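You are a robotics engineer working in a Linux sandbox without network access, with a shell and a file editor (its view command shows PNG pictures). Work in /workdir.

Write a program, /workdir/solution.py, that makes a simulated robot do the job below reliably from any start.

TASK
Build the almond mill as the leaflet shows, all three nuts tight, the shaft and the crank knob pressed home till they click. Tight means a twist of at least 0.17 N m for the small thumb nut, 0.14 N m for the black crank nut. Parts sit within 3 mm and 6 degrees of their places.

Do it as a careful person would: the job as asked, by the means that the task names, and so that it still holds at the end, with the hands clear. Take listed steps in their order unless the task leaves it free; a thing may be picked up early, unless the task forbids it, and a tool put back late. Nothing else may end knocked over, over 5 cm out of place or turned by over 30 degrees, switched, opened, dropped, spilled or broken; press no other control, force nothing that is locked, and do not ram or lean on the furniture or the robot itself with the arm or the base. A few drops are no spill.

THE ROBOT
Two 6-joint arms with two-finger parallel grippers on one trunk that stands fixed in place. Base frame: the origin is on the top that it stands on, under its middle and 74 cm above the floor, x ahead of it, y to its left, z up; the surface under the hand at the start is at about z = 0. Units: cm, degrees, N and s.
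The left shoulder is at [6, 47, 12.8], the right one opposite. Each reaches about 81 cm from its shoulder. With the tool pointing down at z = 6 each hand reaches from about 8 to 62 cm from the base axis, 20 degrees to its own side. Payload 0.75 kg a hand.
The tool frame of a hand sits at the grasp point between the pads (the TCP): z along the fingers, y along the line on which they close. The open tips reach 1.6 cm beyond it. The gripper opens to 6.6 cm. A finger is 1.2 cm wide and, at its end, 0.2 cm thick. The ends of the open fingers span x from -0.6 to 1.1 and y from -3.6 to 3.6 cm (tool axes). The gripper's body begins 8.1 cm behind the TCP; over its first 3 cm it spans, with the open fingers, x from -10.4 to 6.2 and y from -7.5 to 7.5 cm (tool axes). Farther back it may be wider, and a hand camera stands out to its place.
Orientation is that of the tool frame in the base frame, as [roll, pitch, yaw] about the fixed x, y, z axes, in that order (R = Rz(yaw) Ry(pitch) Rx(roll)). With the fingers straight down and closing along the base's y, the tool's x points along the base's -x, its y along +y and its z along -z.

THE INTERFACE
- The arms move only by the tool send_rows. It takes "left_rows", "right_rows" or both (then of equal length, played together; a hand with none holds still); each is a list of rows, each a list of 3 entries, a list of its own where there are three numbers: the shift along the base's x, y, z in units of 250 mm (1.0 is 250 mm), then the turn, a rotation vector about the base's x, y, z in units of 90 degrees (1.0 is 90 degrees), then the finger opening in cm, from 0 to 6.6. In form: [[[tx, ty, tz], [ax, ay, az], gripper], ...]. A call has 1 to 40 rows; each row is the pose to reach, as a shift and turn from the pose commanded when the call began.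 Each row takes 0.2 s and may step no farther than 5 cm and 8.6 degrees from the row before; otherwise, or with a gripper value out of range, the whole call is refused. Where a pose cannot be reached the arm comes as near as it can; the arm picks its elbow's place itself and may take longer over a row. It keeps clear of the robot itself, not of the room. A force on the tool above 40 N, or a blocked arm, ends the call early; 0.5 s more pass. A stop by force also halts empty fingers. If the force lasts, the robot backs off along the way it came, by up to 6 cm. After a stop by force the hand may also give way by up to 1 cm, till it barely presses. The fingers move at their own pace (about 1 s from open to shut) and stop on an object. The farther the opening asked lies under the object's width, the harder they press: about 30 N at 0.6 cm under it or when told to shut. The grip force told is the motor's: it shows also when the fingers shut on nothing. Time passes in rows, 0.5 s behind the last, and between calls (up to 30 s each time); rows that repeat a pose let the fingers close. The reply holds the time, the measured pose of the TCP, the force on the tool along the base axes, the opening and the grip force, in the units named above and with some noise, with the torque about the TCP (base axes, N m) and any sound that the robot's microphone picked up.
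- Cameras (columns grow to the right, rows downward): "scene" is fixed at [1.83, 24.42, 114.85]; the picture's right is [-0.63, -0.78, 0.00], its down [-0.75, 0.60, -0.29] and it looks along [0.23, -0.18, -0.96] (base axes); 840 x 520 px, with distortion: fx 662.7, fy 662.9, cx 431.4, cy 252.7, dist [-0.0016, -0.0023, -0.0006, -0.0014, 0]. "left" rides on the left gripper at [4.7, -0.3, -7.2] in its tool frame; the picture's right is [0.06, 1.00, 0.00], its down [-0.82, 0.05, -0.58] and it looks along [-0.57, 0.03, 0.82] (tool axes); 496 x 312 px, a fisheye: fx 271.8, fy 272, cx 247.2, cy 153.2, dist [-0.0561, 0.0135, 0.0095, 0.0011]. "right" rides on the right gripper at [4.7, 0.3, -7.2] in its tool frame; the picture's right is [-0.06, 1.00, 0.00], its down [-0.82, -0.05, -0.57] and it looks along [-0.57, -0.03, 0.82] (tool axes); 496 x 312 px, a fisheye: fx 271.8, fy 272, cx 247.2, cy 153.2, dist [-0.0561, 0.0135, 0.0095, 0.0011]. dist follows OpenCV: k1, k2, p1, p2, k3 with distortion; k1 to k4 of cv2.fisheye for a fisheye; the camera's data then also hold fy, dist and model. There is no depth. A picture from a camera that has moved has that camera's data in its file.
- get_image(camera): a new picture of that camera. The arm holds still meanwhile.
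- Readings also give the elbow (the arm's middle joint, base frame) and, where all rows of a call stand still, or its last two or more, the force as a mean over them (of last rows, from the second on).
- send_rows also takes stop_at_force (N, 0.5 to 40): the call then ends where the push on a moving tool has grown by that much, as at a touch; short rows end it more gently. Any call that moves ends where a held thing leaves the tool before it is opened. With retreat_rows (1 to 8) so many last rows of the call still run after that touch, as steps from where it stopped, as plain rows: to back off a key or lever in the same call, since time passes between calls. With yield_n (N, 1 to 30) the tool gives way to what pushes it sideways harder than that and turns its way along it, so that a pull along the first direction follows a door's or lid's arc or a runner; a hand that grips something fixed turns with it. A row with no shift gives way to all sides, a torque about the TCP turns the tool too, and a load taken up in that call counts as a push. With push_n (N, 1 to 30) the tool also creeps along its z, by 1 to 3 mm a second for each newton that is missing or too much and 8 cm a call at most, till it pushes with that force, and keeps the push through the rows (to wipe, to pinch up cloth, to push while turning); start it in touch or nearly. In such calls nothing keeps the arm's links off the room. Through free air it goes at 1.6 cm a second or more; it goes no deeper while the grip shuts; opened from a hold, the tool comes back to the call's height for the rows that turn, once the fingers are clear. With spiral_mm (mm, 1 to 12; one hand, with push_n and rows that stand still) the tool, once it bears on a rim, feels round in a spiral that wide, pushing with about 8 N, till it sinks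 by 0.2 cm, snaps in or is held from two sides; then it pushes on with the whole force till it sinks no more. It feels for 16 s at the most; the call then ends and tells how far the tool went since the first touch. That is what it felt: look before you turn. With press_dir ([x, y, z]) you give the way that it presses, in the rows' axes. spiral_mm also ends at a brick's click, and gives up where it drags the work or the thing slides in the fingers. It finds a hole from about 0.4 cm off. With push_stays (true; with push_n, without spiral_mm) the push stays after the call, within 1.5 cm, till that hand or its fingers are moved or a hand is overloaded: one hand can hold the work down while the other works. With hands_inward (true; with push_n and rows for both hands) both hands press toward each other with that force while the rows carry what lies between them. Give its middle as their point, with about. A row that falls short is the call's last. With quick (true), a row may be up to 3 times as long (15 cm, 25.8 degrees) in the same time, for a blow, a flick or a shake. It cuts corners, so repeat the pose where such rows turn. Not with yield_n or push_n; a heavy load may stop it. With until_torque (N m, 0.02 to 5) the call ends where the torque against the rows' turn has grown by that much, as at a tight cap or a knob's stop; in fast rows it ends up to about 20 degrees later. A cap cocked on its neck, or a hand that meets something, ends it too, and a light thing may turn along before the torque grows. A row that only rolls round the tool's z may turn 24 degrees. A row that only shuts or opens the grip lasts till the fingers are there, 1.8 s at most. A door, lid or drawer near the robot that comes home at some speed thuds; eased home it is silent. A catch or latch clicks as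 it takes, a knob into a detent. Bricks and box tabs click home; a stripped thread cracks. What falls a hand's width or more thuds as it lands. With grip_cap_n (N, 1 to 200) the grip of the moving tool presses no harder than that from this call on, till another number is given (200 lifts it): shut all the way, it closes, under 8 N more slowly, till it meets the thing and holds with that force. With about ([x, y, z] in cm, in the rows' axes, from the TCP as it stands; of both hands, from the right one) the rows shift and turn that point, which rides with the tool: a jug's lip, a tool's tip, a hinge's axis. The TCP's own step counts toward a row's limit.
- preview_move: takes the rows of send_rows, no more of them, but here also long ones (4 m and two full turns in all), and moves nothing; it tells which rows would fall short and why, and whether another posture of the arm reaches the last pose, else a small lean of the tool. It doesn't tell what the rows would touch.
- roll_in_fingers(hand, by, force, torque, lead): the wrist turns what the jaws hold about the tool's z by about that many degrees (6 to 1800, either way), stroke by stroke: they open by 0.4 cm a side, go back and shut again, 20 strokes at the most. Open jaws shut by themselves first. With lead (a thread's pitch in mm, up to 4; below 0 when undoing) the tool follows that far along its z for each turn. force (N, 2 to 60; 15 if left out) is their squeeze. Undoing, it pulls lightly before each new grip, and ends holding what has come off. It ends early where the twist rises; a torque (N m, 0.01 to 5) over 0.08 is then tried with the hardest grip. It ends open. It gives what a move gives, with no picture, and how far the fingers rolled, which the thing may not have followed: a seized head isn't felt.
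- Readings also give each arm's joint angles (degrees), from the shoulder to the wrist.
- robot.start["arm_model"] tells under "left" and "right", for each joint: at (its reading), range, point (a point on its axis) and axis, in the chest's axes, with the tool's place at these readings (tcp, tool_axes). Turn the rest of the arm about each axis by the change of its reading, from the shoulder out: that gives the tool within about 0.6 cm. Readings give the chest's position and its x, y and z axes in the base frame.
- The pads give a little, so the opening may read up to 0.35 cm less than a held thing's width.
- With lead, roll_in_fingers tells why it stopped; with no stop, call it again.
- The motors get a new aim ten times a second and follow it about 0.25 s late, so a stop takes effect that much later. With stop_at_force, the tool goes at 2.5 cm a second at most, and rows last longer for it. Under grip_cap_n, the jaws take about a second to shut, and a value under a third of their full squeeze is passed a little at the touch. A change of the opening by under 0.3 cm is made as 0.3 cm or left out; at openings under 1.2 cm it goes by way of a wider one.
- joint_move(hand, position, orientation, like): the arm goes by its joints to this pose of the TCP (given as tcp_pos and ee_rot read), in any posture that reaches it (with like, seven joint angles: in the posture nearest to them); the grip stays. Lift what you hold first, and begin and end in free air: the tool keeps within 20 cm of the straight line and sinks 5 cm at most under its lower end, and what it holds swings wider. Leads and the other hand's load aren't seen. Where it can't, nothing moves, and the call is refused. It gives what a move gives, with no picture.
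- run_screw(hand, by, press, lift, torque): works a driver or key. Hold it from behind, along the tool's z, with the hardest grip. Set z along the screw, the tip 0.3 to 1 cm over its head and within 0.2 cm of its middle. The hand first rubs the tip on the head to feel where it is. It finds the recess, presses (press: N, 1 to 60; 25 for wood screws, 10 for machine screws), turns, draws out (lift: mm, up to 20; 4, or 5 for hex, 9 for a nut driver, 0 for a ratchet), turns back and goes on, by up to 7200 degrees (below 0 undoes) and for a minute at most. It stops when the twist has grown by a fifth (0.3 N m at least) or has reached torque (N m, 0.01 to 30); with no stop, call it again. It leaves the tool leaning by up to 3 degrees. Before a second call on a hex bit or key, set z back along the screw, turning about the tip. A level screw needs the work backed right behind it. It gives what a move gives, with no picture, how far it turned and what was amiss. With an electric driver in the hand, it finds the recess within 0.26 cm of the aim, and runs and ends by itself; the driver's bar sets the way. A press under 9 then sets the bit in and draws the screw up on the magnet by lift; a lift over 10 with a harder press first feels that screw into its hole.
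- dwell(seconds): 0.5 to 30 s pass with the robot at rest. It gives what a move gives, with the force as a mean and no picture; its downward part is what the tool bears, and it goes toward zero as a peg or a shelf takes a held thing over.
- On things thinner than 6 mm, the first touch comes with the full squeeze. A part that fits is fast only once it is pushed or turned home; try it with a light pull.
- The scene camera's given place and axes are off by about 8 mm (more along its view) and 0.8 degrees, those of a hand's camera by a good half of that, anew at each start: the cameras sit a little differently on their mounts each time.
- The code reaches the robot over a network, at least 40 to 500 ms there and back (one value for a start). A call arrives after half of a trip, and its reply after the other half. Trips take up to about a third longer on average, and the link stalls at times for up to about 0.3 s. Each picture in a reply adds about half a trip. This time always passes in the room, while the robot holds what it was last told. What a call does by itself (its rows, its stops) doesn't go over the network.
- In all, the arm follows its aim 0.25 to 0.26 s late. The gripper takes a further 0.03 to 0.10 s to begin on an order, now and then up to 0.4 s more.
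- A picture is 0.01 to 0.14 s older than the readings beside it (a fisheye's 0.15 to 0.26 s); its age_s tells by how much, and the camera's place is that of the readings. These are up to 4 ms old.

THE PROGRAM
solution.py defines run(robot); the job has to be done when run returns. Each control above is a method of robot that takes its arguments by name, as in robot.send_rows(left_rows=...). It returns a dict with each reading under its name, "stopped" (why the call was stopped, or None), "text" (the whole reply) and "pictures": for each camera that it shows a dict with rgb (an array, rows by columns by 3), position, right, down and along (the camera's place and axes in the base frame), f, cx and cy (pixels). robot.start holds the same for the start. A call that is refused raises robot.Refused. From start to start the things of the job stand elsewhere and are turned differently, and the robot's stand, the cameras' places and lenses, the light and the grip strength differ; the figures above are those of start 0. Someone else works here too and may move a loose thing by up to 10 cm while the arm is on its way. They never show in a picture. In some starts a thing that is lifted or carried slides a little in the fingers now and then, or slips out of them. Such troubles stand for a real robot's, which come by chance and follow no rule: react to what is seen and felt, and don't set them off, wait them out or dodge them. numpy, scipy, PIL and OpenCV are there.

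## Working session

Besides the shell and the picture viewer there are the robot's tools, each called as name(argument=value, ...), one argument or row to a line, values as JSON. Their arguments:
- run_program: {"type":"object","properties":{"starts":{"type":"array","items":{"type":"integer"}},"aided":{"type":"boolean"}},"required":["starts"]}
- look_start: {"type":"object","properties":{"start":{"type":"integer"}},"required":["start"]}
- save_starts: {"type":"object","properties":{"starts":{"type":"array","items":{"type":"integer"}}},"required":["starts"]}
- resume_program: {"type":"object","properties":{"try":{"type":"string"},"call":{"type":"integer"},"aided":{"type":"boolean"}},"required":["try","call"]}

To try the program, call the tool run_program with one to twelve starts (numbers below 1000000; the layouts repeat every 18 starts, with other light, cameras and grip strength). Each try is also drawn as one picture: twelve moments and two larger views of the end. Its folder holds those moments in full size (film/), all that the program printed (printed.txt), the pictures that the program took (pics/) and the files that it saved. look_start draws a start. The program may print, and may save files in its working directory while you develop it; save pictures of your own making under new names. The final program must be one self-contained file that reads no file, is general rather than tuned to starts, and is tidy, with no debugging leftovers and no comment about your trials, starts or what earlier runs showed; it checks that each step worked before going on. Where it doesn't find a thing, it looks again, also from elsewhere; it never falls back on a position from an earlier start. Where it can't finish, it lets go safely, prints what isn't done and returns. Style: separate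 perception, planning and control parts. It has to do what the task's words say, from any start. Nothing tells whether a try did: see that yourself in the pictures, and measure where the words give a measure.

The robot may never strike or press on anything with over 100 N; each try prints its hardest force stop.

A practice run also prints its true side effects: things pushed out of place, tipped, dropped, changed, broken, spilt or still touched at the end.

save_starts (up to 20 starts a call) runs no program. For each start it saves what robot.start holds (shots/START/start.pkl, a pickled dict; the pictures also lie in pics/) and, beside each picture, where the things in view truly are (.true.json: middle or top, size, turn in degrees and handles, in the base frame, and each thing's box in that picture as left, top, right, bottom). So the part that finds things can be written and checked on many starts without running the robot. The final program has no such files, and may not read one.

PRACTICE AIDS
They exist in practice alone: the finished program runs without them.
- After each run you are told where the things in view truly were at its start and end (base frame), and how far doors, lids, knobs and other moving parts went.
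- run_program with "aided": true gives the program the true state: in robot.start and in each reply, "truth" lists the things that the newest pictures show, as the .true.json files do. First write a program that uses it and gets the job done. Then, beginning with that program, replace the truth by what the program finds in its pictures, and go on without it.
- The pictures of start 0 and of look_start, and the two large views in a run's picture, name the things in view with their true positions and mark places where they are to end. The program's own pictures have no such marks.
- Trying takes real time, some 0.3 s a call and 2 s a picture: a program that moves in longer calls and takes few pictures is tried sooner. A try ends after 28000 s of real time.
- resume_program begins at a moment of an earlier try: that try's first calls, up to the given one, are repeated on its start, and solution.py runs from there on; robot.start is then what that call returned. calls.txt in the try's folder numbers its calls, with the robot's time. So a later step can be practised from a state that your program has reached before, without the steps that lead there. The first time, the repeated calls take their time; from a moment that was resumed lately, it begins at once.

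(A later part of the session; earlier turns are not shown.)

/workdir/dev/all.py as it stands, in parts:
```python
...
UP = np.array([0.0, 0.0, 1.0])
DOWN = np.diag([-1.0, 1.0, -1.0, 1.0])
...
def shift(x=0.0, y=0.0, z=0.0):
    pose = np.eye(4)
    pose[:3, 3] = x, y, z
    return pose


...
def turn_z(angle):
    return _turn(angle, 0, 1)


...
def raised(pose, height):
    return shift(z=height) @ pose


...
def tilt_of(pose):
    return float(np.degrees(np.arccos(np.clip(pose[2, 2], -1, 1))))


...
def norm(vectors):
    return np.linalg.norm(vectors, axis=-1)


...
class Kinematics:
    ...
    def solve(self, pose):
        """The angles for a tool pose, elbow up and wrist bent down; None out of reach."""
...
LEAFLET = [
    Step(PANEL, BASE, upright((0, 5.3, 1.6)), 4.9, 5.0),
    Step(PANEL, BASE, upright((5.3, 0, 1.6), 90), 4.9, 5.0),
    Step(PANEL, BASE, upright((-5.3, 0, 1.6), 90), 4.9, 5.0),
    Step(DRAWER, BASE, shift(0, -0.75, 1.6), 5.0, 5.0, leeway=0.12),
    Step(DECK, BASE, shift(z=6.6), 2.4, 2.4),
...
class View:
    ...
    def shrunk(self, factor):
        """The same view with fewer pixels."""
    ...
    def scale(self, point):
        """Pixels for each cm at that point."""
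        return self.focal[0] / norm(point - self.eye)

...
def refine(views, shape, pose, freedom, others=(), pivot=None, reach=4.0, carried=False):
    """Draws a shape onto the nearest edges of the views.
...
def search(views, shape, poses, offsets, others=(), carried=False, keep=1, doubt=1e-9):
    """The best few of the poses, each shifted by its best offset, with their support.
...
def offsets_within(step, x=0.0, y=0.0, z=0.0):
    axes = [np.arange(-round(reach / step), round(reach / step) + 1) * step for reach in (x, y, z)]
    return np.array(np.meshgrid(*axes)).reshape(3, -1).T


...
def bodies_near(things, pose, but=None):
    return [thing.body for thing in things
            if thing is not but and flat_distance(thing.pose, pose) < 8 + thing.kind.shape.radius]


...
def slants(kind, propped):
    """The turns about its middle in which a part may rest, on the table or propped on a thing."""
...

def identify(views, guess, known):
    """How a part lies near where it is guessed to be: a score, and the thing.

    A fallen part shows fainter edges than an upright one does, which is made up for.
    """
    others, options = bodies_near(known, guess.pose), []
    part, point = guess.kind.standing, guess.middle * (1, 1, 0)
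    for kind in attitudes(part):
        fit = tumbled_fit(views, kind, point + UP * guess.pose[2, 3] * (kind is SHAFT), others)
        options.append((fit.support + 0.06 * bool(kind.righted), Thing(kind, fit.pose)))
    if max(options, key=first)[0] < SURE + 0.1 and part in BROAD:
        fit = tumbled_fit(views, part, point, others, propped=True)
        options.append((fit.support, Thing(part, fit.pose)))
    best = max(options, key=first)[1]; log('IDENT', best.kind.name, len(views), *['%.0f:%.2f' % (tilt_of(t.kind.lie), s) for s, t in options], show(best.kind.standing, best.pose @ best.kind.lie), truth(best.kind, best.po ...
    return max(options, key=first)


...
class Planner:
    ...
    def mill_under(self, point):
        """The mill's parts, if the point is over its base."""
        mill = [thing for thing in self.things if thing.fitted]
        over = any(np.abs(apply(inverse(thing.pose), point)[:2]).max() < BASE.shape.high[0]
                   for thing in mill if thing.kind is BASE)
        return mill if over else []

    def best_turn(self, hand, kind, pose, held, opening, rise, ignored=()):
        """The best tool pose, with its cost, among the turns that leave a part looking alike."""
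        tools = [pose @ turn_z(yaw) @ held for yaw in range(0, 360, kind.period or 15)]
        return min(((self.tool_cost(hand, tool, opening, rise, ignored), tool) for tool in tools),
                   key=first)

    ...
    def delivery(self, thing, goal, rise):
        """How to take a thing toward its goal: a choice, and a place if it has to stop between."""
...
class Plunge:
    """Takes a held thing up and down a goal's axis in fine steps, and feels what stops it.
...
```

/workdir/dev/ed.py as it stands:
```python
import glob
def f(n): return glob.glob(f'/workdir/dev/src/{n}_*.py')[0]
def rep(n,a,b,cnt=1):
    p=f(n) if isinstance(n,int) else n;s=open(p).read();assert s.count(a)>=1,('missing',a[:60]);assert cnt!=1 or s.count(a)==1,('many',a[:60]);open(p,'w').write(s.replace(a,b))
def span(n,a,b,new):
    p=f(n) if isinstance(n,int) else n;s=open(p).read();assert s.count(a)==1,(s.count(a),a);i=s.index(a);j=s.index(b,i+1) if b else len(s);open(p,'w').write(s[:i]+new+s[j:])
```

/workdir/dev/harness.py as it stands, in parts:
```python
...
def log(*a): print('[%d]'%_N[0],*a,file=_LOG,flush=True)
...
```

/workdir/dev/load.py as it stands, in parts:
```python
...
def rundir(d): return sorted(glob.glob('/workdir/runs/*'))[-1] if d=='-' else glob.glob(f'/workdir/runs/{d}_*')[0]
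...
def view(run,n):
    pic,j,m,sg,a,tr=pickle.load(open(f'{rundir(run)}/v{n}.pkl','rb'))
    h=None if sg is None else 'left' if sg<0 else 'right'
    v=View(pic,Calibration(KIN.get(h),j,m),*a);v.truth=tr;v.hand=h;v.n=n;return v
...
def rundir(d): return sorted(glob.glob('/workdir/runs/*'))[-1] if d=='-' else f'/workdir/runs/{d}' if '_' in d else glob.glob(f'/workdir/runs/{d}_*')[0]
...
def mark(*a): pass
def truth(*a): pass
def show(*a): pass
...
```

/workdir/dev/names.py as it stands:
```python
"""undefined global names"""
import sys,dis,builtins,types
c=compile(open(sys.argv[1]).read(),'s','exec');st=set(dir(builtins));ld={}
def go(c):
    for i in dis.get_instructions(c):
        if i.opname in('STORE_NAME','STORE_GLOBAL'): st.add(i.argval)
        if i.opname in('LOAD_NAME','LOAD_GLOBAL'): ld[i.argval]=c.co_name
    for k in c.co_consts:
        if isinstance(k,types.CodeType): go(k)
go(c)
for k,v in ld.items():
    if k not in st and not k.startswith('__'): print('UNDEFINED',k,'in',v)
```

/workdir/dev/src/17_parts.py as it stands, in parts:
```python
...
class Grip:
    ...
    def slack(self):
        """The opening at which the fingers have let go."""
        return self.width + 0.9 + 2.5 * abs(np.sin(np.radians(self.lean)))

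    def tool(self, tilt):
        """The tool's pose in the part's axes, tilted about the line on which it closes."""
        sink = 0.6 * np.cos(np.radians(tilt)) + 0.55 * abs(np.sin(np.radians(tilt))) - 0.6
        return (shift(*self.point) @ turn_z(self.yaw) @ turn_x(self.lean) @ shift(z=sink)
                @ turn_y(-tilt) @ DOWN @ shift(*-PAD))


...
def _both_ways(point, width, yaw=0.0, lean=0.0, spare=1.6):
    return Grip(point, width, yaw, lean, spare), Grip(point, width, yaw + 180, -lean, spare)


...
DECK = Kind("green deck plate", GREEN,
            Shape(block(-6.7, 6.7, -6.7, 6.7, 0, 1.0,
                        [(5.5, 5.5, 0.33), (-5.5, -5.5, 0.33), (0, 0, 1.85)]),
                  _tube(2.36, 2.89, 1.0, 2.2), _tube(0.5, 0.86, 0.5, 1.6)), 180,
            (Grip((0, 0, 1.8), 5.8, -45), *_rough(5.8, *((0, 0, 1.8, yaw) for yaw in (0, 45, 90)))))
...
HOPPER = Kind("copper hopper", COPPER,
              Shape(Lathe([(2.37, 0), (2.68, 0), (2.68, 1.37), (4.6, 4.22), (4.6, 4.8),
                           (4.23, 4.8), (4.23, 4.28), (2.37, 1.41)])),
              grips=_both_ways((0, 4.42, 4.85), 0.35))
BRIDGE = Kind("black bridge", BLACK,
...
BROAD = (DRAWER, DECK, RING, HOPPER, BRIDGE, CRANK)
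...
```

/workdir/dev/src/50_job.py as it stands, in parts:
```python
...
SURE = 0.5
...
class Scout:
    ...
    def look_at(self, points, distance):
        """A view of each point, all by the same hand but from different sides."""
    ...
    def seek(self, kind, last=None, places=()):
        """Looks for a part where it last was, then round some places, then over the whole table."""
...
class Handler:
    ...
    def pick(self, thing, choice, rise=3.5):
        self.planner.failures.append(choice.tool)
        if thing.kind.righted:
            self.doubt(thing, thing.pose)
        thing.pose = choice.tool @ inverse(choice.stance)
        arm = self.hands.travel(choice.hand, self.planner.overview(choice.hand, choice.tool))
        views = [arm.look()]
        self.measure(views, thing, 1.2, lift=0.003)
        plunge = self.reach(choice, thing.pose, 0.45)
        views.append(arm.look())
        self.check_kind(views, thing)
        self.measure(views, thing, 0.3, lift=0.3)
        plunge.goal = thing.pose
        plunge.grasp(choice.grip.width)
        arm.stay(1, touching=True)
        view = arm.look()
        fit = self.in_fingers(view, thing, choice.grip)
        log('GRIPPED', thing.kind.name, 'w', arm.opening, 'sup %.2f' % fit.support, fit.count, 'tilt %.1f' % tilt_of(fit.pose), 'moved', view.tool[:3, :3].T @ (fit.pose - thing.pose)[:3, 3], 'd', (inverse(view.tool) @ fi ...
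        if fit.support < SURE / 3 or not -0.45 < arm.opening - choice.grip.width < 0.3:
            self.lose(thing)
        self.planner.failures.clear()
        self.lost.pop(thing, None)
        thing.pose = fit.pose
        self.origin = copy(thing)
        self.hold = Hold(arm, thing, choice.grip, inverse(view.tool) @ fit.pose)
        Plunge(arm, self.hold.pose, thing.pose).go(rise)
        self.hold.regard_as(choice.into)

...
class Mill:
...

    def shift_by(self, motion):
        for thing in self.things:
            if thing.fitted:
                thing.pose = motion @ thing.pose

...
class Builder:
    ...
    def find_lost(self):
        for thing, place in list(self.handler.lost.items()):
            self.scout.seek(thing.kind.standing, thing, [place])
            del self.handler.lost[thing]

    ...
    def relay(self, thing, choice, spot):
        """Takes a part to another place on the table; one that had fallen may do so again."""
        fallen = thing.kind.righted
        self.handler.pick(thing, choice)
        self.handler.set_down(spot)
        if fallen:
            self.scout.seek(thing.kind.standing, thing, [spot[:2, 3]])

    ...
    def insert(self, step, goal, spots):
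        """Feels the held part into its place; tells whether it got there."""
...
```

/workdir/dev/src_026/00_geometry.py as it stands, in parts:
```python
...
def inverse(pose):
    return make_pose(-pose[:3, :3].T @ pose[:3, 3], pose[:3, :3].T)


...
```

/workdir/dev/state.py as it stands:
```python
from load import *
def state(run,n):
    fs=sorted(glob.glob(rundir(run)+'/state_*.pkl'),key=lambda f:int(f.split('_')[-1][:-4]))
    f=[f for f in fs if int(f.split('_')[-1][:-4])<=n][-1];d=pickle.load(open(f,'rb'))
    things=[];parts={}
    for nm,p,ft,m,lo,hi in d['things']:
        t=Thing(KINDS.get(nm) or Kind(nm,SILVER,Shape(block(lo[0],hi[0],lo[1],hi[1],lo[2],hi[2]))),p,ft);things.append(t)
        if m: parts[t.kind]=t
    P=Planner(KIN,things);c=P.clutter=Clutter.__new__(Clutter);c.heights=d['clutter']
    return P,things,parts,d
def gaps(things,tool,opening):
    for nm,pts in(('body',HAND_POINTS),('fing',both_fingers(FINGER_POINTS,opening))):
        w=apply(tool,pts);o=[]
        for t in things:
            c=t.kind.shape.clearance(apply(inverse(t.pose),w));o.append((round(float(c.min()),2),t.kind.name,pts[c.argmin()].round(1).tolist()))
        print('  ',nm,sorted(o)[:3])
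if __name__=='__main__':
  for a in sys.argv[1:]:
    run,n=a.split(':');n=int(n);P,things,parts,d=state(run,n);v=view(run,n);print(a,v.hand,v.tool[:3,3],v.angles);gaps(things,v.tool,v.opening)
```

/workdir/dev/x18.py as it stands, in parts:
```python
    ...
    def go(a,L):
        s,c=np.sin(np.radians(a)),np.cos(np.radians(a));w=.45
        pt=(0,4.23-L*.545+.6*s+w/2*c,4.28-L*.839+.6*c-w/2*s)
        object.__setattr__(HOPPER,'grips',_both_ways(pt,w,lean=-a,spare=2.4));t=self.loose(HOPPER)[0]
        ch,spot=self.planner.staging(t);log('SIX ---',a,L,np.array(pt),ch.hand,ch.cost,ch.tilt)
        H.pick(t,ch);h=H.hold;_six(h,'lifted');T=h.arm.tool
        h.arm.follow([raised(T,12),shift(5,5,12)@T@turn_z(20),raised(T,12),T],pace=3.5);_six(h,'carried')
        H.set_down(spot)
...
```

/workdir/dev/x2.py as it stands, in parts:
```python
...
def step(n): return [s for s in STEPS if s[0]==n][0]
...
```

run_program(
  starts=[125,111],
  aided=true,
)

```text
start 125: the program ran to its end; ended at 606 s after 307 calls; force stops 0; side effects: none; picture: runs/049_start125/film.png
truly, at the start (base frame, cm): mill base middle [35.5, 19.3, 4.5], turned -2.0 degrees; side panel middle [40.6, 36.5, 2.9], turned -90.0 degrees; side panel middle [44.6, 36.5, 2.9], turned -90.0 degrees; side panel middle [48.6, 36.5, 2.9], turned -90.0 degrees; meal drawer middle [35.9, 56.0, 2.4], turned -103.0 degrees; green deck plate middle [56.8, 53.9, 1.1], turned -73.0 degrees; cone burr middle [37.7, -9.2, 1.1], turned -81.0 degrees; ring burr middle [29.5, -6.1, 1.1], turned 37.0 degrees; feed worm middle [8.3, 32.8, 1.1], turned -6.0 degrees; copper hopper middle [48.7, -9.7, 2.4], turned -114.0 degrees; black bridge middle [37.8, 3.3, 0.7], turned 1.0 degrees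; brass bush middle [15.6, 10.8, 0.8], turned -145.0 degrees; mill crank middle [19.1, -8.9, 1.1], turned -51.0 degrees; copper spacer middle [24.5, 3.4, 0.4], turned -56.0 degrees; small thumb nut middle [24.8, 52.7, 0.8], turned -19.0 degrees; small thumb nut middle [30.2, 40.9, 0.8], turned 44.0 degrees
truly, at the end (base frame, cm): mill base middle [35.5, 19.3, 4.5], turned -2.0 degrees; side panel middle [40.6, 36.5, 2.9], turned -90.0 degrees; side panel middle [44.6, 36.5, 2.9], turned -90.0 degrees; side panel middle [48.6, 36.5, 2.9], turned -90.0 degrees; meal drawer middle [35.9, 56.0, 2.4], turned -103.0 degrees; green deck plate middle [56.8, 53.9, 1.1], turned -73.0 degrees; cone burr middle [37.7, -9.2, 1.1], turned -81.0 degrees; ring burr middle [29.5, -6.1, 1.1], turned 37.0 degrees; feed worm middle [8.3, 32.8, 1.1], turned -6.0 degrees; copper hopper middle [49.3, -10.6, 2.4], turned -110.0 degrees; black bridge middle [37.8, 3.3, 0.7], turned 1.0 degrees; brass bush middle [15.6, 10.8, 0.8], turned -145.0 degrees; mill crank middle [19.1, -8.9, 1.1], turned -51.0 degrees; copper spacer middle [24.5, 3.4, 0.4], turned -56.0 degrees; small thumb nut middle [24.8, 52.7, 0.8], turned -19.0 degrees; small thumb nut middle [30.2, 40.9, 0.8], turned 44.0 degrees
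Setback: a pose lies beyond the right arm's reach.
Setback: a pose lies beyond the right arm's reach.
Setback: a pose lies beyond the right arm's reach.
Setback: a pose lies beyond the right arm's reach.
Setback: a pose lies beyond the right arm's reach.
Setback: a pose lies beyond the right arm's reach.
Setback: a pose lies beyond the right arm's reach.
Setback: a pose lies beyond the right arm's reach.
Stopped: a pose lies beyond the right arm's reach. Not done: side panel, side panel, side panel, meal drawer, green deck plate, small thumb nut, small thumb nut, mill shaft, cone burr, ring burr, feed worm, copper hopper, black bridge, brass bush, mill crank, copper spacer, black crank nut, crank knob.

start 111: the program ran to its end; ended at 298 s after 170 calls; force stops 0; side effects: none; picture: runs/049_start111/film.png
truly, at the start (base frame, cm): mill base middle [30.9, 4.2, 4.5], turned -162.0 degrees; side panel middle [35.6, 21.5, 2.9], turned -90.0 degrees; side panel middle [39.6, 21.5, 2.9], turned -90.0 degrees; side panel middle [43.6, 21.5, 2.9], turned -90.0 degrees; meal drawer middle [11.0, 22.2, 2.4], turned -95.0 degrees; green deck plate middle [43.2, 35.1, 1.1], turned -87.0 degrees; cone burr middle [17.4, -0.2, 1.1], turned 30.0 degrees; ring burr middle [10.5, -0.8, 1.1], turned -8.0 degrees; feed worm middle [33.2, -8.8, 1.1], turned 19.0 degrees; copper hopper middle [36.3, -29.9, 2.4], turned -93.0 degrees; black bridge middle [24.3, -31.7, 0.7], turned -111.0 degrees; brass bush middle [8.5, -15.2, 0.8], turned -84.0 degrees; mill crank middle [22.2, -13.5, 1.1], turned -116.0 degrees; copper spacer middle [28.7, -16.2, 0.4], turned 139.0 degrees; small thumb nut middle [4.1, 32.5, 0.8], turned 174.0 degrees; small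 thumb nut middle [24.6, 21.2, 0.8], turned -159.0 degrees
truly, at the end (base frame, cm): mill base middle [30.9, 4.2, 4.5], turned -162.0 degrees; side panel middle [35.6, 21.5, 2.9], turned -90.0 degrees; side panel middle [39.6, 21.5, 2.9], turned -90.0 degrees; side panel middle [43.6, 21.5, 2.9], turned -90.0 degrees; meal drawer middle [11.0, 22.2, 2.4], turned -95.0 degrees; green deck plate middle [43.2, 35.1, 1.1], turned -87.0 degrees; cone burr middle [17.4, -0.2, 1.1], turned 30.0 degrees; ring burr middle [10.5, -0.8, 1.1], turned -8.0 degrees; feed worm middle [33.2, -8.8, 1.1], turned 19.0 degrees; copper hopper middle [16.2, -8.3, 2.4], turned -138.0 degrees; black bridge middle [24.3, -31.7, 0.7], turned -111.0 degrees; brass bush middle [8.5, -15.2, 0.8], turned -84.0 degrees; mill crank middle [22.2, -13.5, 1.1], turned -116.0 degrees; copper spacer middle [28.7, -16.2, 0.4], turned 139.0 degrees; small thumb nut middle [4.1, 32.5, 0.8], turned 174.0 degrees; small thumb nut middle [24.6, 21.2, 0.8], turned -159.0 degrees
The mill is built: three nuts felt tight, shaft and knob heard to click.
```

```bash
cd /workdir/dev; grep -hE "SIX|GRIPPED|HELD|SETBACK|SEEN .* 1 sup" ../runs/049*/log.txt | cut -c1-190
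```

```text
[40] SIX --- 26 1.2 [0.   4.04 3.71] right 1.7043168978775072 0
[42] SEEN copper hopper 1 sup 0.85 474 [-0.08 -0.07 -0.  ] [ 36.43 -29.61   2.33] yaw 75.0 tilt 0.1 ([36.3, -29.9, 2.4], -93.0, 0)
[52] GRIPPED copper hopper w 0.31 sup 0.85 521 tilt 0.3 moved [ 0.03 -0.03  0.03] d [0.02 0.05 0.04]
[54] SIX lifted w 0.31 sup 0.85 lean -28.3 sw 0.3 tip r 3.74 z 3.22
[56] SIX carried w 0.31 sup 0.84 lean -28.5 sw 0.1 tip r 3.75 z 3.22
[58] HELD copper hopper w 0.29 sup [0.4  0.48 0.52] took 2 same [-0.01 -0.03 -0.  ] slid 0.47 swung -3.0 [16.01 -7.8   4.94] yaw 31.9 tilt 2.5 ([15.7, -8.0, 4.8], -137.0, 2)
[65] SIX --- 26 1.6 [0.   3.82 3.38] right 1.6718734444092767 0
[67] SEEN copper hopper 1 sup 0.82 540 [-0.33 -0.09 -0.  ] [15.67 -8.09  2.4 ] yaw -150.0 tilt 0.0 ([15.6, -8.2, 2.4], -139.0, 0)
[77] GRIPPED copper hopper w 0.31 sup 0.85 490 tilt 0.2 moved [0.02 0.04 0.02] d [ 0.05 -0.03  0.05]
[79] SIX lifted w 0.27 sup 0.82 lean 29.0 sw -0.8 tip r 3.52 z 2.87
[81] SIX carried w 0.27 sup 0.83 lean 29.2 sw -0.8 tip r 3.54 z 2.87
[83] HELD copper hopper w 0.27 sup [0.37 0.42 0.4 ] took 1 same [-0.01  0.05 -0.  ] slid 0.57 swung 3.2 [16.01 -7.87  4.23] yaw -150.4 tilt 0.5 ([16.1, -8.3, 4.6], -140.0, 4)
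[92] SIX --- 22 0.8 [0.   4.23 4.08] right 1.3908423415505464 0
[94] SEEN copper hopper 1 sup 0.79 490 [ 0.2  -0.35 -0.  ] [16.2  -8.35  2.4 ] yaw -135.0 tilt 0.0 ([16.1, -8.5, 2.4], -140.0, 0)
[104] GRIPPED copper hopper w 0.48 sup 0.83 481 tilt 0.1 moved [0.03 0.05 0.02] d [-0.05  0.    0.05]
[106] SIX lifted w 0.46 sup 0.82 lean 23.7 sw 0.4 tip r 4.05 z 3.59
[108] SIX carried w 0.46 sup 0.82 lean 24.0 sw 0.5 tip r 4.03 z 3.58
[110] HELD copper hopper w 0.46 sup [0.45 0.63 0.43] took 1 same [ 0.01 -0.02  0.01] slid 0.38 swung 0.5 [15.99 -7.93  4.48] yaw -135.1 tilt 0.2 ([16.0, -8.3, 4.7], -139.0, 2)
[119] SIX --- 30 1.2 [0.   4.07 3.68] right 1.9410985780493404 0
[121] SEEN copper hopper 1 sup 0.88 478 [ 0.15 -0.08 -0.  ] [16.15 -8.08  2.4 ] yaw -150.0 tilt 0.0 ([16.1, -8.2, 2.4], -139.0, 0)
[131] GRIPPED copper hopper w 0.27 sup 0.67 476 tilt 0.3 moved [-0.   -0.01 -0.03] d [-0.04 -0.04 -0.03]
[133] SIX lifted w 0.27 sup 0.82 lean 29.2 sw 0.5 tip r 3.73 z 3.19
[135] SIX carried w 0.27 sup 0.82 lean 29.5 sw -0.5 tip r 3.71 z 3.18
[137] HELD copper hopper w 0.27 sup [0.77 0.77 0.81] took 0 same [ 0.01  0.01 -0.01] slid -0.06 swung 0.9 [15.99 -8.11  4.84] yaw -149.9 tilt 0.3 ([15.8, -8.3, 4.9], -139.0, 0)
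[145] SIX --- 22 1.2 [0.   4.01 3.75] right 1.3931670535362641 0
[147] SEEN copper hopper 1 sup 0.80 483 [-0.05 -0.03 -0.  ] [15.96 -8.03  2.4 ] yaw -135.0 tilt 0.0 ([15.8, -8.2, 2.4], -138.0, 0)
[157] GRIPPED copper hopper w 0.49 sup 0.84 492 tilt 0.1 moved [0.01 0.09 0.03] d [-0.05  0.01  0.07]
[159] SIX lifted w 0.41 sup 0.82 lean 28.0 sw 0.7 tip r 3.77 z 3.23
[161] SIX carried w 0.41 sup 0.82 lean 28.3 sw 0.7 tip r 3.77 z 3.22
[163] HELD copper hopper w 0.41 sup [0.34 0.36 0.34] took 0 same [ 0.01 -0.01  0.  ] slid 1.23 swung 0.1 [15.99 -7.98  4.96] yaw -134.8 tilt 0.1 ([16.0, -8.3, 4.6], -138.0, 6)
[40] SIX --- 26 1.2 [0.   4.04 3.71] right 1.6047780848546886 0
[42] SEEN copper hopper 1 sup 0.80 606 [ 0.05  0.05 -0.  ] [48.55 -9.96  2.21] yaw -165.0 tilt 0.1 ([48.7, -9.7, 2.4], -114.0, 0)
[53] GRIPPED copper hopper w 0.36 sup 0.81 442 tilt 0.1 moved [0.05 0.03 0.01] d [ 0.07 -0.07  0.1 ]
[55] SIX lifted w 0.36 sup 0.78 lean 26.8 sw 0.6 tip r 3.81 z 3.25
[55] SETBACK a pose lies beyond the right arm's reach
[57] HELD copper hopper w 0.36 sup [0.78 0.82 0.78] took 0 same [-0.   -0.01  0.01] slid 0.05 swung -0.3 [ 48.42 -10.19   4.31] yaw -164.0 tilt 0.6 ([48.6, -9.9, 4.5], -113.0, 1)
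[74] SIX --- 26 1.2 [0.   4.04 3.71] right 1.6072505743235634 0
[76] SEEN copper hopper 1 sup 0.81 611 [-0.    0.03 -0.  ] [48.57 -9.89  2.21] yaw -165.0 tilt 0.3 ([48.8, -9.7, 2.4], -113.0, 0)
[87] GRIPPED copper hopper w 0.3 sup 0.79 444 tilt 0.3 moved [ 0.22 -0.07 -0.03] d [ 0.21 -0.05 -0.13]
[89] SIX lifted w 0.3 sup 0.77 lean 28.0 sw 0.1 tip r 3.66 z 3.05
[89] SETBACK a pose lies beyond the right arm's reach
[91] HELD copper hopper w 0.3 sup [0.29 0.4  0.36] took 1 same [-0.01  0.04  0.  ] slid 0.38 swung 3.2 [48.13 -9.98  3.98] yaw -161.7 tilt 0.5 ([48.5, -9.9, 4.4], -111.0, 2)
[109] SIX --- 26 1.2 [0.   4.04 3.71] right 1.604113991531835 0
[111] SEEN copper hopper 1 sup 0.88 481 [-0.    0.01 -0.  ] [ 48.57 -10.32   2.18] yaw -165.0 tilt 0.3 ([48.8, -10.1, 2.4], -111.0, 0)
[121] GRIPPED copper hopper w 0.3 sup 0.82 438 tilt 0.3 moved [0.04 0.09 0.05] d [ 0.09 -0.    0.18]
[123] SIX lifted w 0.3 sup 0.77 lean 27.0 sw 0.1 tip r 3.84 z 3.31
[123] SETBACK a pose lies beyond the right arm's reach
[125] HELD copper hopper w 0.3 sup [0.69 0.7  0.69] took 0 same [-0.01 -0.06  0.02] slid 0.15 swung -0.2 [ 48.43 -10.4    4.49] yaw -164.6 tilt 0.9 ([48.6, -10.2, 4.7], -110.0, 2)
[142] SIX --- 26 1.2 [0.   4.04 3.71] right 1.604964428755589 0
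[144] SEEN copper hopper 1 sup 0.89 492 [-0.03 -0.01 -0.  ] [ 48.56 -10.2    2.23] yaw -165.0 tilt 0.4 ([48.8, -9.9, 2.4], -110.0, 0)
[154] GRIPPED copper hopper w 0.29 sup 0.79 454 tilt 0.4 moved [-0.01 -0.01  0.  ] d [-0.04 -0.07 -0.27]
[156] SIX lifted w 0.27 sup 0.79 lean 29.4 sw 0.2 tip r 3.55 z 2.94
[156] SETBACK a pose lies beyond the right arm's reach
[158] HELD copper hopper w 0.27 sup [0.27 0.4  0.31] took 1 same [-0.    0.04  0.  ] slid 0.59 swung 3.2 [ 48.5  -10.01   4.03] yaw -164.7 tilt 0.7 ([48.8, -10.1, 4.6], -109.0, 4)
[176] SIX --- 26 1.2 [0.   4.04 3.71] right 1.6043811405321886 0
[178] SEEN copper hopper 1 sup 0.81 603 [ 0.    0.04 -0.  ] [ 48.79 -10.49   2.19] yaw -165.0 tilt 0.3 ([49.0, -10.3, 2.4], -110.0, 0)
[188] GRIPPED copper hopper w 0.29 sup 0.79 446 tilt 0.3 moved [-0.02  0.03  0.03] d [-0.01 -0.08 -0.03]
[190] SIX lifted w 0.27 sup 0.78 lean 29.2 sw 0.1 tip r 3.64 z 3.08
[190] SETBACK a pose lies beyond the right arm's reach
[192] HELD copper hopper w 0.27 sup [0.32 0.37 0.34] took 0 same [-0.    0.02 -0.  ] slid 0.45 swung 4.4 [ 48.87 -10.5    4.64] yaw -165.4 tilt 0.2 ([49.1, -10.4, 4.8], -110.0, 3)
[208] SIX --- 26 1.2 [0.   4.04 3.71] right 1.603056945148485 0
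[210] SEEN copper hopper 1 sup 0.81 612 [ 0.01  0.02 -0.  ] [ 48.87 -10.69   2.2 ] yaw -165.0 tilt 0.3 ([49.1, -10.5, 2.4], -110.0, 0)
[220] GRIPPED copper hopper w 0.29 sup 0.73 442 tilt 0.4 moved [-0.03  0.05  0.04] d [-0.02 -0.07  0.  ]
[222] SIX lifted w 0.27 sup 0.78 lean 29.2 sw 0.2 tip r 3.67 z 3.11
[222] SETBACK a pose lies beyond the right arm's reach
[224] HELD copper hopper w 0.27 sup [0.31 0.38 0.33] took 1 same [-0.    0.03  0.  ] slid 0.46 swung 4.6 [ 48.86 -10.53   4.15] yaw -165.2 tilt 0.6 ([49.1, -10.6, 4.7], -109.0, 4)
[242] SIX --- 26 1.2 [0.   4.04 3.71] right 1.6057006207451752 0
[244] SEEN copper hopper 1 sup 0.79 609 [ 0.01  0.06 -0.  ] [ 49.05 -10.89   2.23] yaw -165.0 tilt 0.5 ([49.3, -10.7, 2.4], -109.0, 0)
[255] GRIPPED copper hopper w 0.29 sup 0.78 446 tilt 0.5 moved [0.   0.01 0.02] d [-0.03 -0.11  0.05]
[257] SIX lifted w 0.27 sup 0.79 lean 28.8 sw 0.3 tip r 3.75 z 3.22
[257] SETBACK a pose lies beyond the right arm's reach
[259] HELD copper hopper w 0.27 sup [0.27 0.45 0.33] took 1 same [0.   0.01 0.  ] slid 0.47 swung -3.0 [ 49.   -10.73   4.14] yaw -165.0 tilt 0.8 ([49.2, -10.8, 4.6], -109.0, 3)
[278] SIX --- 26 1.2 [0.   4.04 3.71] right 1.6029376198610903 0
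[280] SEEN copper hopper 1 sup 0.79 612 [ 0.01  0.01 -0.  ] [ 49.13 -11.15   2.21] yaw -165.0 tilt 0.3 ([49.3, -10.9, 2.4], -109.0, 0)
[290] GRIPPED copper hopper w 0.29 sup 0.79 443 tilt 0.4 moved [-0.04  0.04  0.03] d [-0.03 -0.04  0.04]
[292] SIX lifted w 0.27 sup 0.75 lean 29.4 sw 0.2 tip r 3.71 z 3.18
[292] SETBACK a pose lies beyond the right arm's reach
[294] HELD copper hopper w 0.27 sup [0.24 0.34 0.32] took 1 same [ 0.    0.03 -0.  ] slid 0.63 swung 3.3 [ 49.06 -10.9    3.99] yaw -165.3 tilt 0.5 ([49.4, -11.0, 4.6], -109.0, 4)
```

```bash
cd /workdir/dev; cat > /tmp/e.py <<'E'
import sys;sys.path.insert(0,'/workdir/dev')
from ed import *
rep(17,'''        """The opening at which the fingers have let go."""
        return self.width + 0.9 + 2.5 * abs(np.sin(np.radians(self.lean)))
''','''        """The opening at which the fingers have let go, and can rise straight up."""
        return self.opening if self.lean else self.width + 0.9
''')
rep(17,'grips=_both_ways((0, 4.42, 4.85), 0.35))','grips=_both_ways((0, 3.76, 3.29), 0.4, lean=-29.2, spare=3.2))')
rep(24,'''def identify(views, guess, known):''','''def caught_fit(views, kind, seat, others):
    """The best fit of a kind that hangs on the mill near its seat, level or askew."""
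    shape, middle = kind.shape, shift(*kind.shape.middle)
    coarse = [view.shrunk(2 if shape.radius < 2.2 else 4) for view in views]
    within = min(shape.radius / 2, 2.3)
    offsets = offsets_within(1.5 / coarse[0].scale(seat[:3, 3]), within, within, 1) + UP
    poses = [seat @ turn_z(yaw) @ middle @ slant @ inverse(middle)
             for yaw in range(0, kind.period or 1, 6)
             for slant in (shift(), *slants(kind, kind in BROAD))]
    fits = [refine(views, shape, pose, (1, 1, 1, 8, 8, 8 * bool(kind.period)), others, middle, 7)
            for _, pose in search(coarse, shape, poses, offsets, others, keep=12, doubt=20)]
    return max(fits, key=lambda fit: fit.support)


def identify(views, guess, known):''')
rep(50,'''    def shift_by(self, motion):''','''    def find_caught(self, thing, step, place):
        """Looks whether a part that was lost at a place has caught on its guide."""
        seat, shape = self.seat(step), step.kind.shape
        if thing.kind is not step.kind or norm(place - seat[:2, 3]) > shape.radius + 3:
            return False
        last, thing.pose = thing.pose, raised(seat, 1)
        views = self.scout.look_at([thing.middle] * 3, 6 + shape.radius)
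        fit = views and caught_fit(views, step.kind, seat, bodies_near(self.things, seat, thing))
        found = bool(views) and fit.support > SURE
        log('HUNG', thing.kind.name, len(views), fit and ('%.2f' % fit.support, fit.count, show(thing.kind, fit.pose), truth(thing.kind, fit.pose))); [mark(view, thing.kind, fit.pose) for view in views]  #D
        thing.pose = fit.pose if found else last
        return found

    def shift_by(self, motion):''')
rep(50,'''        for thing, place in list(self.handler.lost.items()):
            self.scout.seek(thing.kind.standing, thing, [place])
''','''        step = LEAFLET[len(self.done)]
        for thing, place in list(self.handler.lost.items()):
            if not (self.mill.parts and self.mill.find_caught(thing, step, place)):
                self.scout.seek(thing.kind.standing, thing, [place])
''')
rep(50,'''        Plunge(arm, self.hold.pose, thing.pose).go(rise)
''','''        way = shift(*thing.middle) if self.planner.mill_under(thing.middle) else thing.pose
        Plunge(arm, inverse(view.tool) @ way, way).go(rise)
''')
rep(50,'''        self.handler.pick(thing, choice)
        for spots in''','''        caught = self.planner.mill_under(thing.middle)
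        self.handler.pick(thing, choice, step.rise + 1 if caught else 3.5)
        for spots in''')
E
python3 /tmp/e.py
cat > /tmp/d.py <<'E'
import sys;sys.path.insert(0,'/workdir/dev')
from fp import *
run='048_start125';P,things,parts,d=state(run,950);st=LEAFLET[11];seat=parts[DECK].pose@st.seat
W=[view(run,n) for n in (953,955,1004)];t=[t for t in things if t.kind is HOPPER][0];t0=time.time()
f=caught_fit(W,HOPPER,seat,bodies_near(things,seat,t));t.pose=f.pose;print(f.support,t.middle,tilt_of(f.pose),time.time()-t0)
c,s=P.delivery(t,seat,12.2);print(c.cost,c.tilt,s,tilt_of(c.tool@DOWN))
# plan of the hopper step over the layouts
for r in sorted(glob.glob('/workdir/runs/04[18]*')):
    r=os.path.basename(r);n=int(glob.glob(rundir(r)+'/state_11_*')[0].split('_')[-1][:-4]);P,things,parts,d=state(r,n);seat=parts[DECK].pose@st.seat;t=[t for t in things if t.kind is HOPPER][0];o=[]
    for _ in range(3):
        c,s=P.delivery(t,seat,12.2);o.append('%s %.1f %d'%(c.hand,c.cost,c.tilt))
        if s is None: break
        t.pose=s
    T=P.best_turn('left',HOPPER,seat,c.placing,3.6,12.2,[t])[1];print(r,o,KIN['left'].solve(T))
E
python3 /tmp/d.py
```

```text
0.6517466759562551 [34.95 17.46 11.31] 22.865954948810806 2.1108837127685547
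3.7336911396615777 0 None 8.017433041362949
041_start86 ['left 5.3 25'] [-33.54   3.63 113.17 -34.8   34.97   3.  ]
041_start87 ['left 3.9 0'] [-35.29  18.54  89.   -30.95  72.17   4.51]
041_start88 ['left 4.8 7'] [-69.17  14.32  95.62  32.39  63.38  -5.48]
041_start89 ['left 5.6 25'] [-26.81  -7.65 126.82 -39.14  35.91  11.03]
041_start90 ['right 1.8 0', 'left 3.9 0'] [-35.47  15.16  93.63 -30.73  66.27  -3.36]
041_start91 ['right 1.8 0', 'left 3.9 0'] [-36.57   5.07 108.14 -32.2   66.29   5.27]
041_start92 ['right 1.9 0', 'left 3.9 0'] [-35.15  17.65  90.05 -30.53  71.77   4.14]
041_start93 ['right 1.9 -7', 'left 4.4 0'] [-42.99  18.67  88.6  -29.89  74.76   8.11]
041_start94 ['right 1.9 0', 'left 4.4 0'] [-44.76  19.85  86.59 -30.13  75.2    7.02]
041_start95 ['right 1.8 0', 'left 4.0 7'] [-70.62  11.34  99.67  31.95  60.27  -2.5 ]
048_start108 ['right 1.8 0', 'left 3.9 0'] [-35.51  15.21  93.52 -30.81  66.58  -3.32]
048_start109 ['right 1.8 0', 'left 3.9 0'] [-36.54   5.06 108.15 -32.14  66.3    5.36]
048_start110 ['right 1.9 0', 'left 3.9 0'] [-35.22  17.67  89.88 -30.4   71.98   4.03]
048_start111 ['right 1.9 -7', 'left 4.4 0'] [-43.08  18.57  88.73 -29.71  74.53   7.75]
048_start112 ['right 1.9 0', 'left 4.5 0'] [-44.82  19.69  86.81 -30.11  74.94   7.14]
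048_start113 ['right 1.8 0', 'left 4.0 7'] [-70.66  11.56  99.34  32.02  60.6   -2.84]
048_start118 ['right 1.9 0', 'left 3.9 0'] [-35.88  11.38  99.38 -31.17  65.67  -0.71]
048_start121 ['left 3.9 0'] [-66.49  19.24  87.7   30.51  75.4   -8.61]
048_start124 ['left 4.8 7'] [-68.8   14.54  94.95  31.86  63.76  -4.72]
048_start125 ['left 5.7 25'] [-27.05  -7.23 126.59 -39.23  35.39  10.93]
```

```bash
cd /workdir; ls; ls dev; ls runs | tail -20; wc -l dev/src/*; cat dev/mk.sh; cat dev/harness.py
```

```text
dev
pics
runs
shots
solution.py
start0
v
all.py
an10.py
an9.py
an9b.py
at.py
ba005.pkl
cal0.pkl
cal0.py
cal2.py
caltest.py
calx.py
cam.py
chk.sh
crop.py
dims.py
dims2.py
drops.py
dv.py
e.py
e1.py
e2.py
e3.py
e4.py
e5.py
ed.py
far.pkl
final.py
fing.py
fing2.py
fp.py
gs.py
harness.py
hs.py
lg.sh
lib0.py
load.py
mk.sh
mkfinal.py
mont.py
names.py
near.py
plantest.py
rec.py
reid.py
righttest.py
rl.sh
s1.txt
s2.txt
self.pkl
servo2.py
servofit.py
sfm1.py
sfm2.py
sfm3.py
slips.py
src
src_024
src_026
src_030
src_034
src_035
src_036
src_037
src_040
src_041
src_042
src_048
st.py
state.py
survey_opt.py
sv.py
t.py
t1.py
tr.py
tracks005.pkl
vm.py
vt.py
x0.py
x1.py
x10.py
x11.py
x12.py
x13.py
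x14.py
x15.py
x16.py
x17.py
x18.py
x2.py
x3.py
x4.py
x5.py
x6.py
x7.py
x8.py
x9.py
044_start100
044_start103
044_start106
044_start107
045_start0
046_start0
047_start103
047_start107
048_start108
048_start109
048_start110
048_start111
048_start112
048_start113
048_start118
048_start121
048_start124
048_start125
049_start111
049_start125
   119 dev/src/00_geometry.py
   183 dev/src/10_solids.py
    98 dev/src/15_arm.py
   235 dev/src/17_parts.py
    62 dev/src/18_leaflet.py
   295 dev/src/20_view.py
   137 dev/src/22_calibrate.py
   283 dev/src/24_table.py
   341 dev/src/30_plan.py
   234 dev/src/40_control.py
   308 dev/src/45_skills.py
   716 dev/src/50_job.py
  3011 total
#!/bin/bash
cd /workdir/dev; cat src/*.py "$@" > ../solution.py; python3 names.py ../solution.py; date

# ---- development harness ----
import pickle as _pk, time as _time, os as _os
np.set_printoptions(precision=2,suppress=True,linewidth=170)
_LOG=open('log.txt','w'); _N=[0]; TRUTH=[]
def log(*a): print('[%d]'%_N[0],*a,file=_LOG,flush=True)
_call=Link.call
def _c(self,control,**k):
    r=_call(self,control,**k); _N[0]+=1
    if r.get('truth'): TRUTH[:]=r['truth']
    with open('calls.pkl','ab') as f: _pk.dump((_N[0],control,k,{a:b for a,b in r.items() if a not in('pictures','truth','arm_model')},_ORD[:]),f)
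    _ORD[:]=[]
    if control!='get_image':
        h=k.get('hand') or ('left' if 'left_rows' in k else 'right')
        extra=[l for l in r['text'].split('\n') if not l.startswith(('left_','right_','chest','time_s','left joints','right joints'))]
        log('   .',control[:4],h[0],len(k.get(h+'_rows',())),{a:b for a,b in k.items() if 'rows' not in a and a!='hand'} or '','t',r['time_s'],r[h+'_tcp_pos'],'F',r[h+'_wrist_force'],'Tz',r[h+'_ft_torque'][2],'w',r[h+'_gripper_width'],r[h+'_grip_force'],*extra)
    return r
Link.call=_c
_ORD=[];_sd=Arm._send
def _s(self,orders,**k): _ORD[:]=[np.array(orders),self.bias,self.calibration.joints];return _sd(self,orders,**k)
Arm._send=_s
_vi=View.__init__
def _v(self,picture,calibration,*a):
    _vi(self,picture,calibration,*a); self.n=_N[0]
    _pk.dump((picture,calibration.joints,calibration.mount,calibration.kinematics and calibration.kinematics.sign,a,list(TRUTH)),open('v%d.pkl'%_N[0],'wb'))
View.__init__=_v
def truth(kind,near=None):
    c=[t for t in TRUTH if t['name']==kind.name]
    if not c: return None
    t=min(c,key=lambda t:norm(np.array(t['centre'])-near[:3,3]) if near is not None else 0)
    return t['centre'],t['yaw'],t['tilt']
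def show(kind,pose): return '%s yaw %.1f tilt %.1f'%(apply(pose,(0,-.8,2.35) if kind is DRAWER else kind.shape.middle),yaw_of(pose),tilt_of(pose))
_li=Link.__init__
def _l(self,robot):
    _li(self,robot)
    if 'arm_model' not in self.readings: log('no arm model');self.readings['arm_model']=_pk.load(open('/workdir/shots/0/start.pkl','rb'))['arm_model']
    TRUTH[:]=robot.start.get('truth') or []
Link.__init__=_l
_KINDS={k.name:k for k in list(globals().values())[::-1] if isinstance(k,Kind)}
_KINDS.update({k.name+'#%d'%i:k for i,k in enumerate(FALLEN)})
def mark(view,kind,pose):
    with open('marks.pkl','ab') as f: _pk.dump((view.n,kind.name,pose@kind.lie),f)
_ARM=('ordered_opening','lead','bias','order','anchored')
def checkpoint(b):
    d=dict(time=b.link.readings['time_s'],tcp=b.link.readings['left_tcp_pos'],n=_N[0],done=len(b.done),away=b.hands.away,clutter=b.planner.clutter.heights,model=b.link.readings['arm_model'],
      things=[(t.kind.name+('#%d'%FALLEN.index(t.kind) if t.kind in FALLEN else ''),t.pose,t.fitted,t in b.mill.parts.values(),t.kind.shape.low,t.kind.shape.high) for t in b.things],
      arms={h:([getattr(a,k) for k in _ARM],a.calibration.joints,a.calibration.mount) for h,a in b.hands.arms.items()})
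    _pk.dump(d,open('state_%02d_%d.pkl'%(len(b.done),_N[0]),'wb'));log('CHECKPOINT',len(b.done),'cpu %.0f'%_time.process_time(),_time.strftime('%H:%M:%S'))
def resume(b):
    import glob
    r=b.link.readings
    if r['time_s']<1: return False
    ds=[_pk.load(open(f,'rb')) for f in glob.glob('/workdir/runs/*/state_*.pkl')]
    d=min(ds,key=lambda d:norm(np.array(d['tcp'])-r['left_tcp_pos'])+abs(d['time']-r['time_s'])/50);_N[0]=d['n']
    log('RESUME',d['done'],d['time'],r['time_s'],d['tcp'],r['left_tcp_pos'])
    b.done[:]=LEAFLET[:d['done']];b.hands.away=d['away'];c=b.planner.clutter=Clutter.__new__(Clutter);c.heights=d['clutter']
    for n,p,f,m,lo,hi in d['things']:
        t=Thing(_KINDS.get(n) or Kind(n,SILVER,Shape(block(lo[0],hi[0],lo[1],hi[1],lo[2],hi[2]))),p,f);b.things.append(t)
        if m: b.mill.parts[t.kind]=t
        if n=='leaflet': b.scout.screens=[t]
    for h,(v,j,m) in d['arms'].items():
        a=b.hands.arms[h];a.calibration.joints,a.calibration.mount=j,m
        for k,x in zip(_ARM,v): setattr(a,k,x)
    b.go_on();return True
_START=int(_os.getcwd().split('start')[1].split('_')[0])
```

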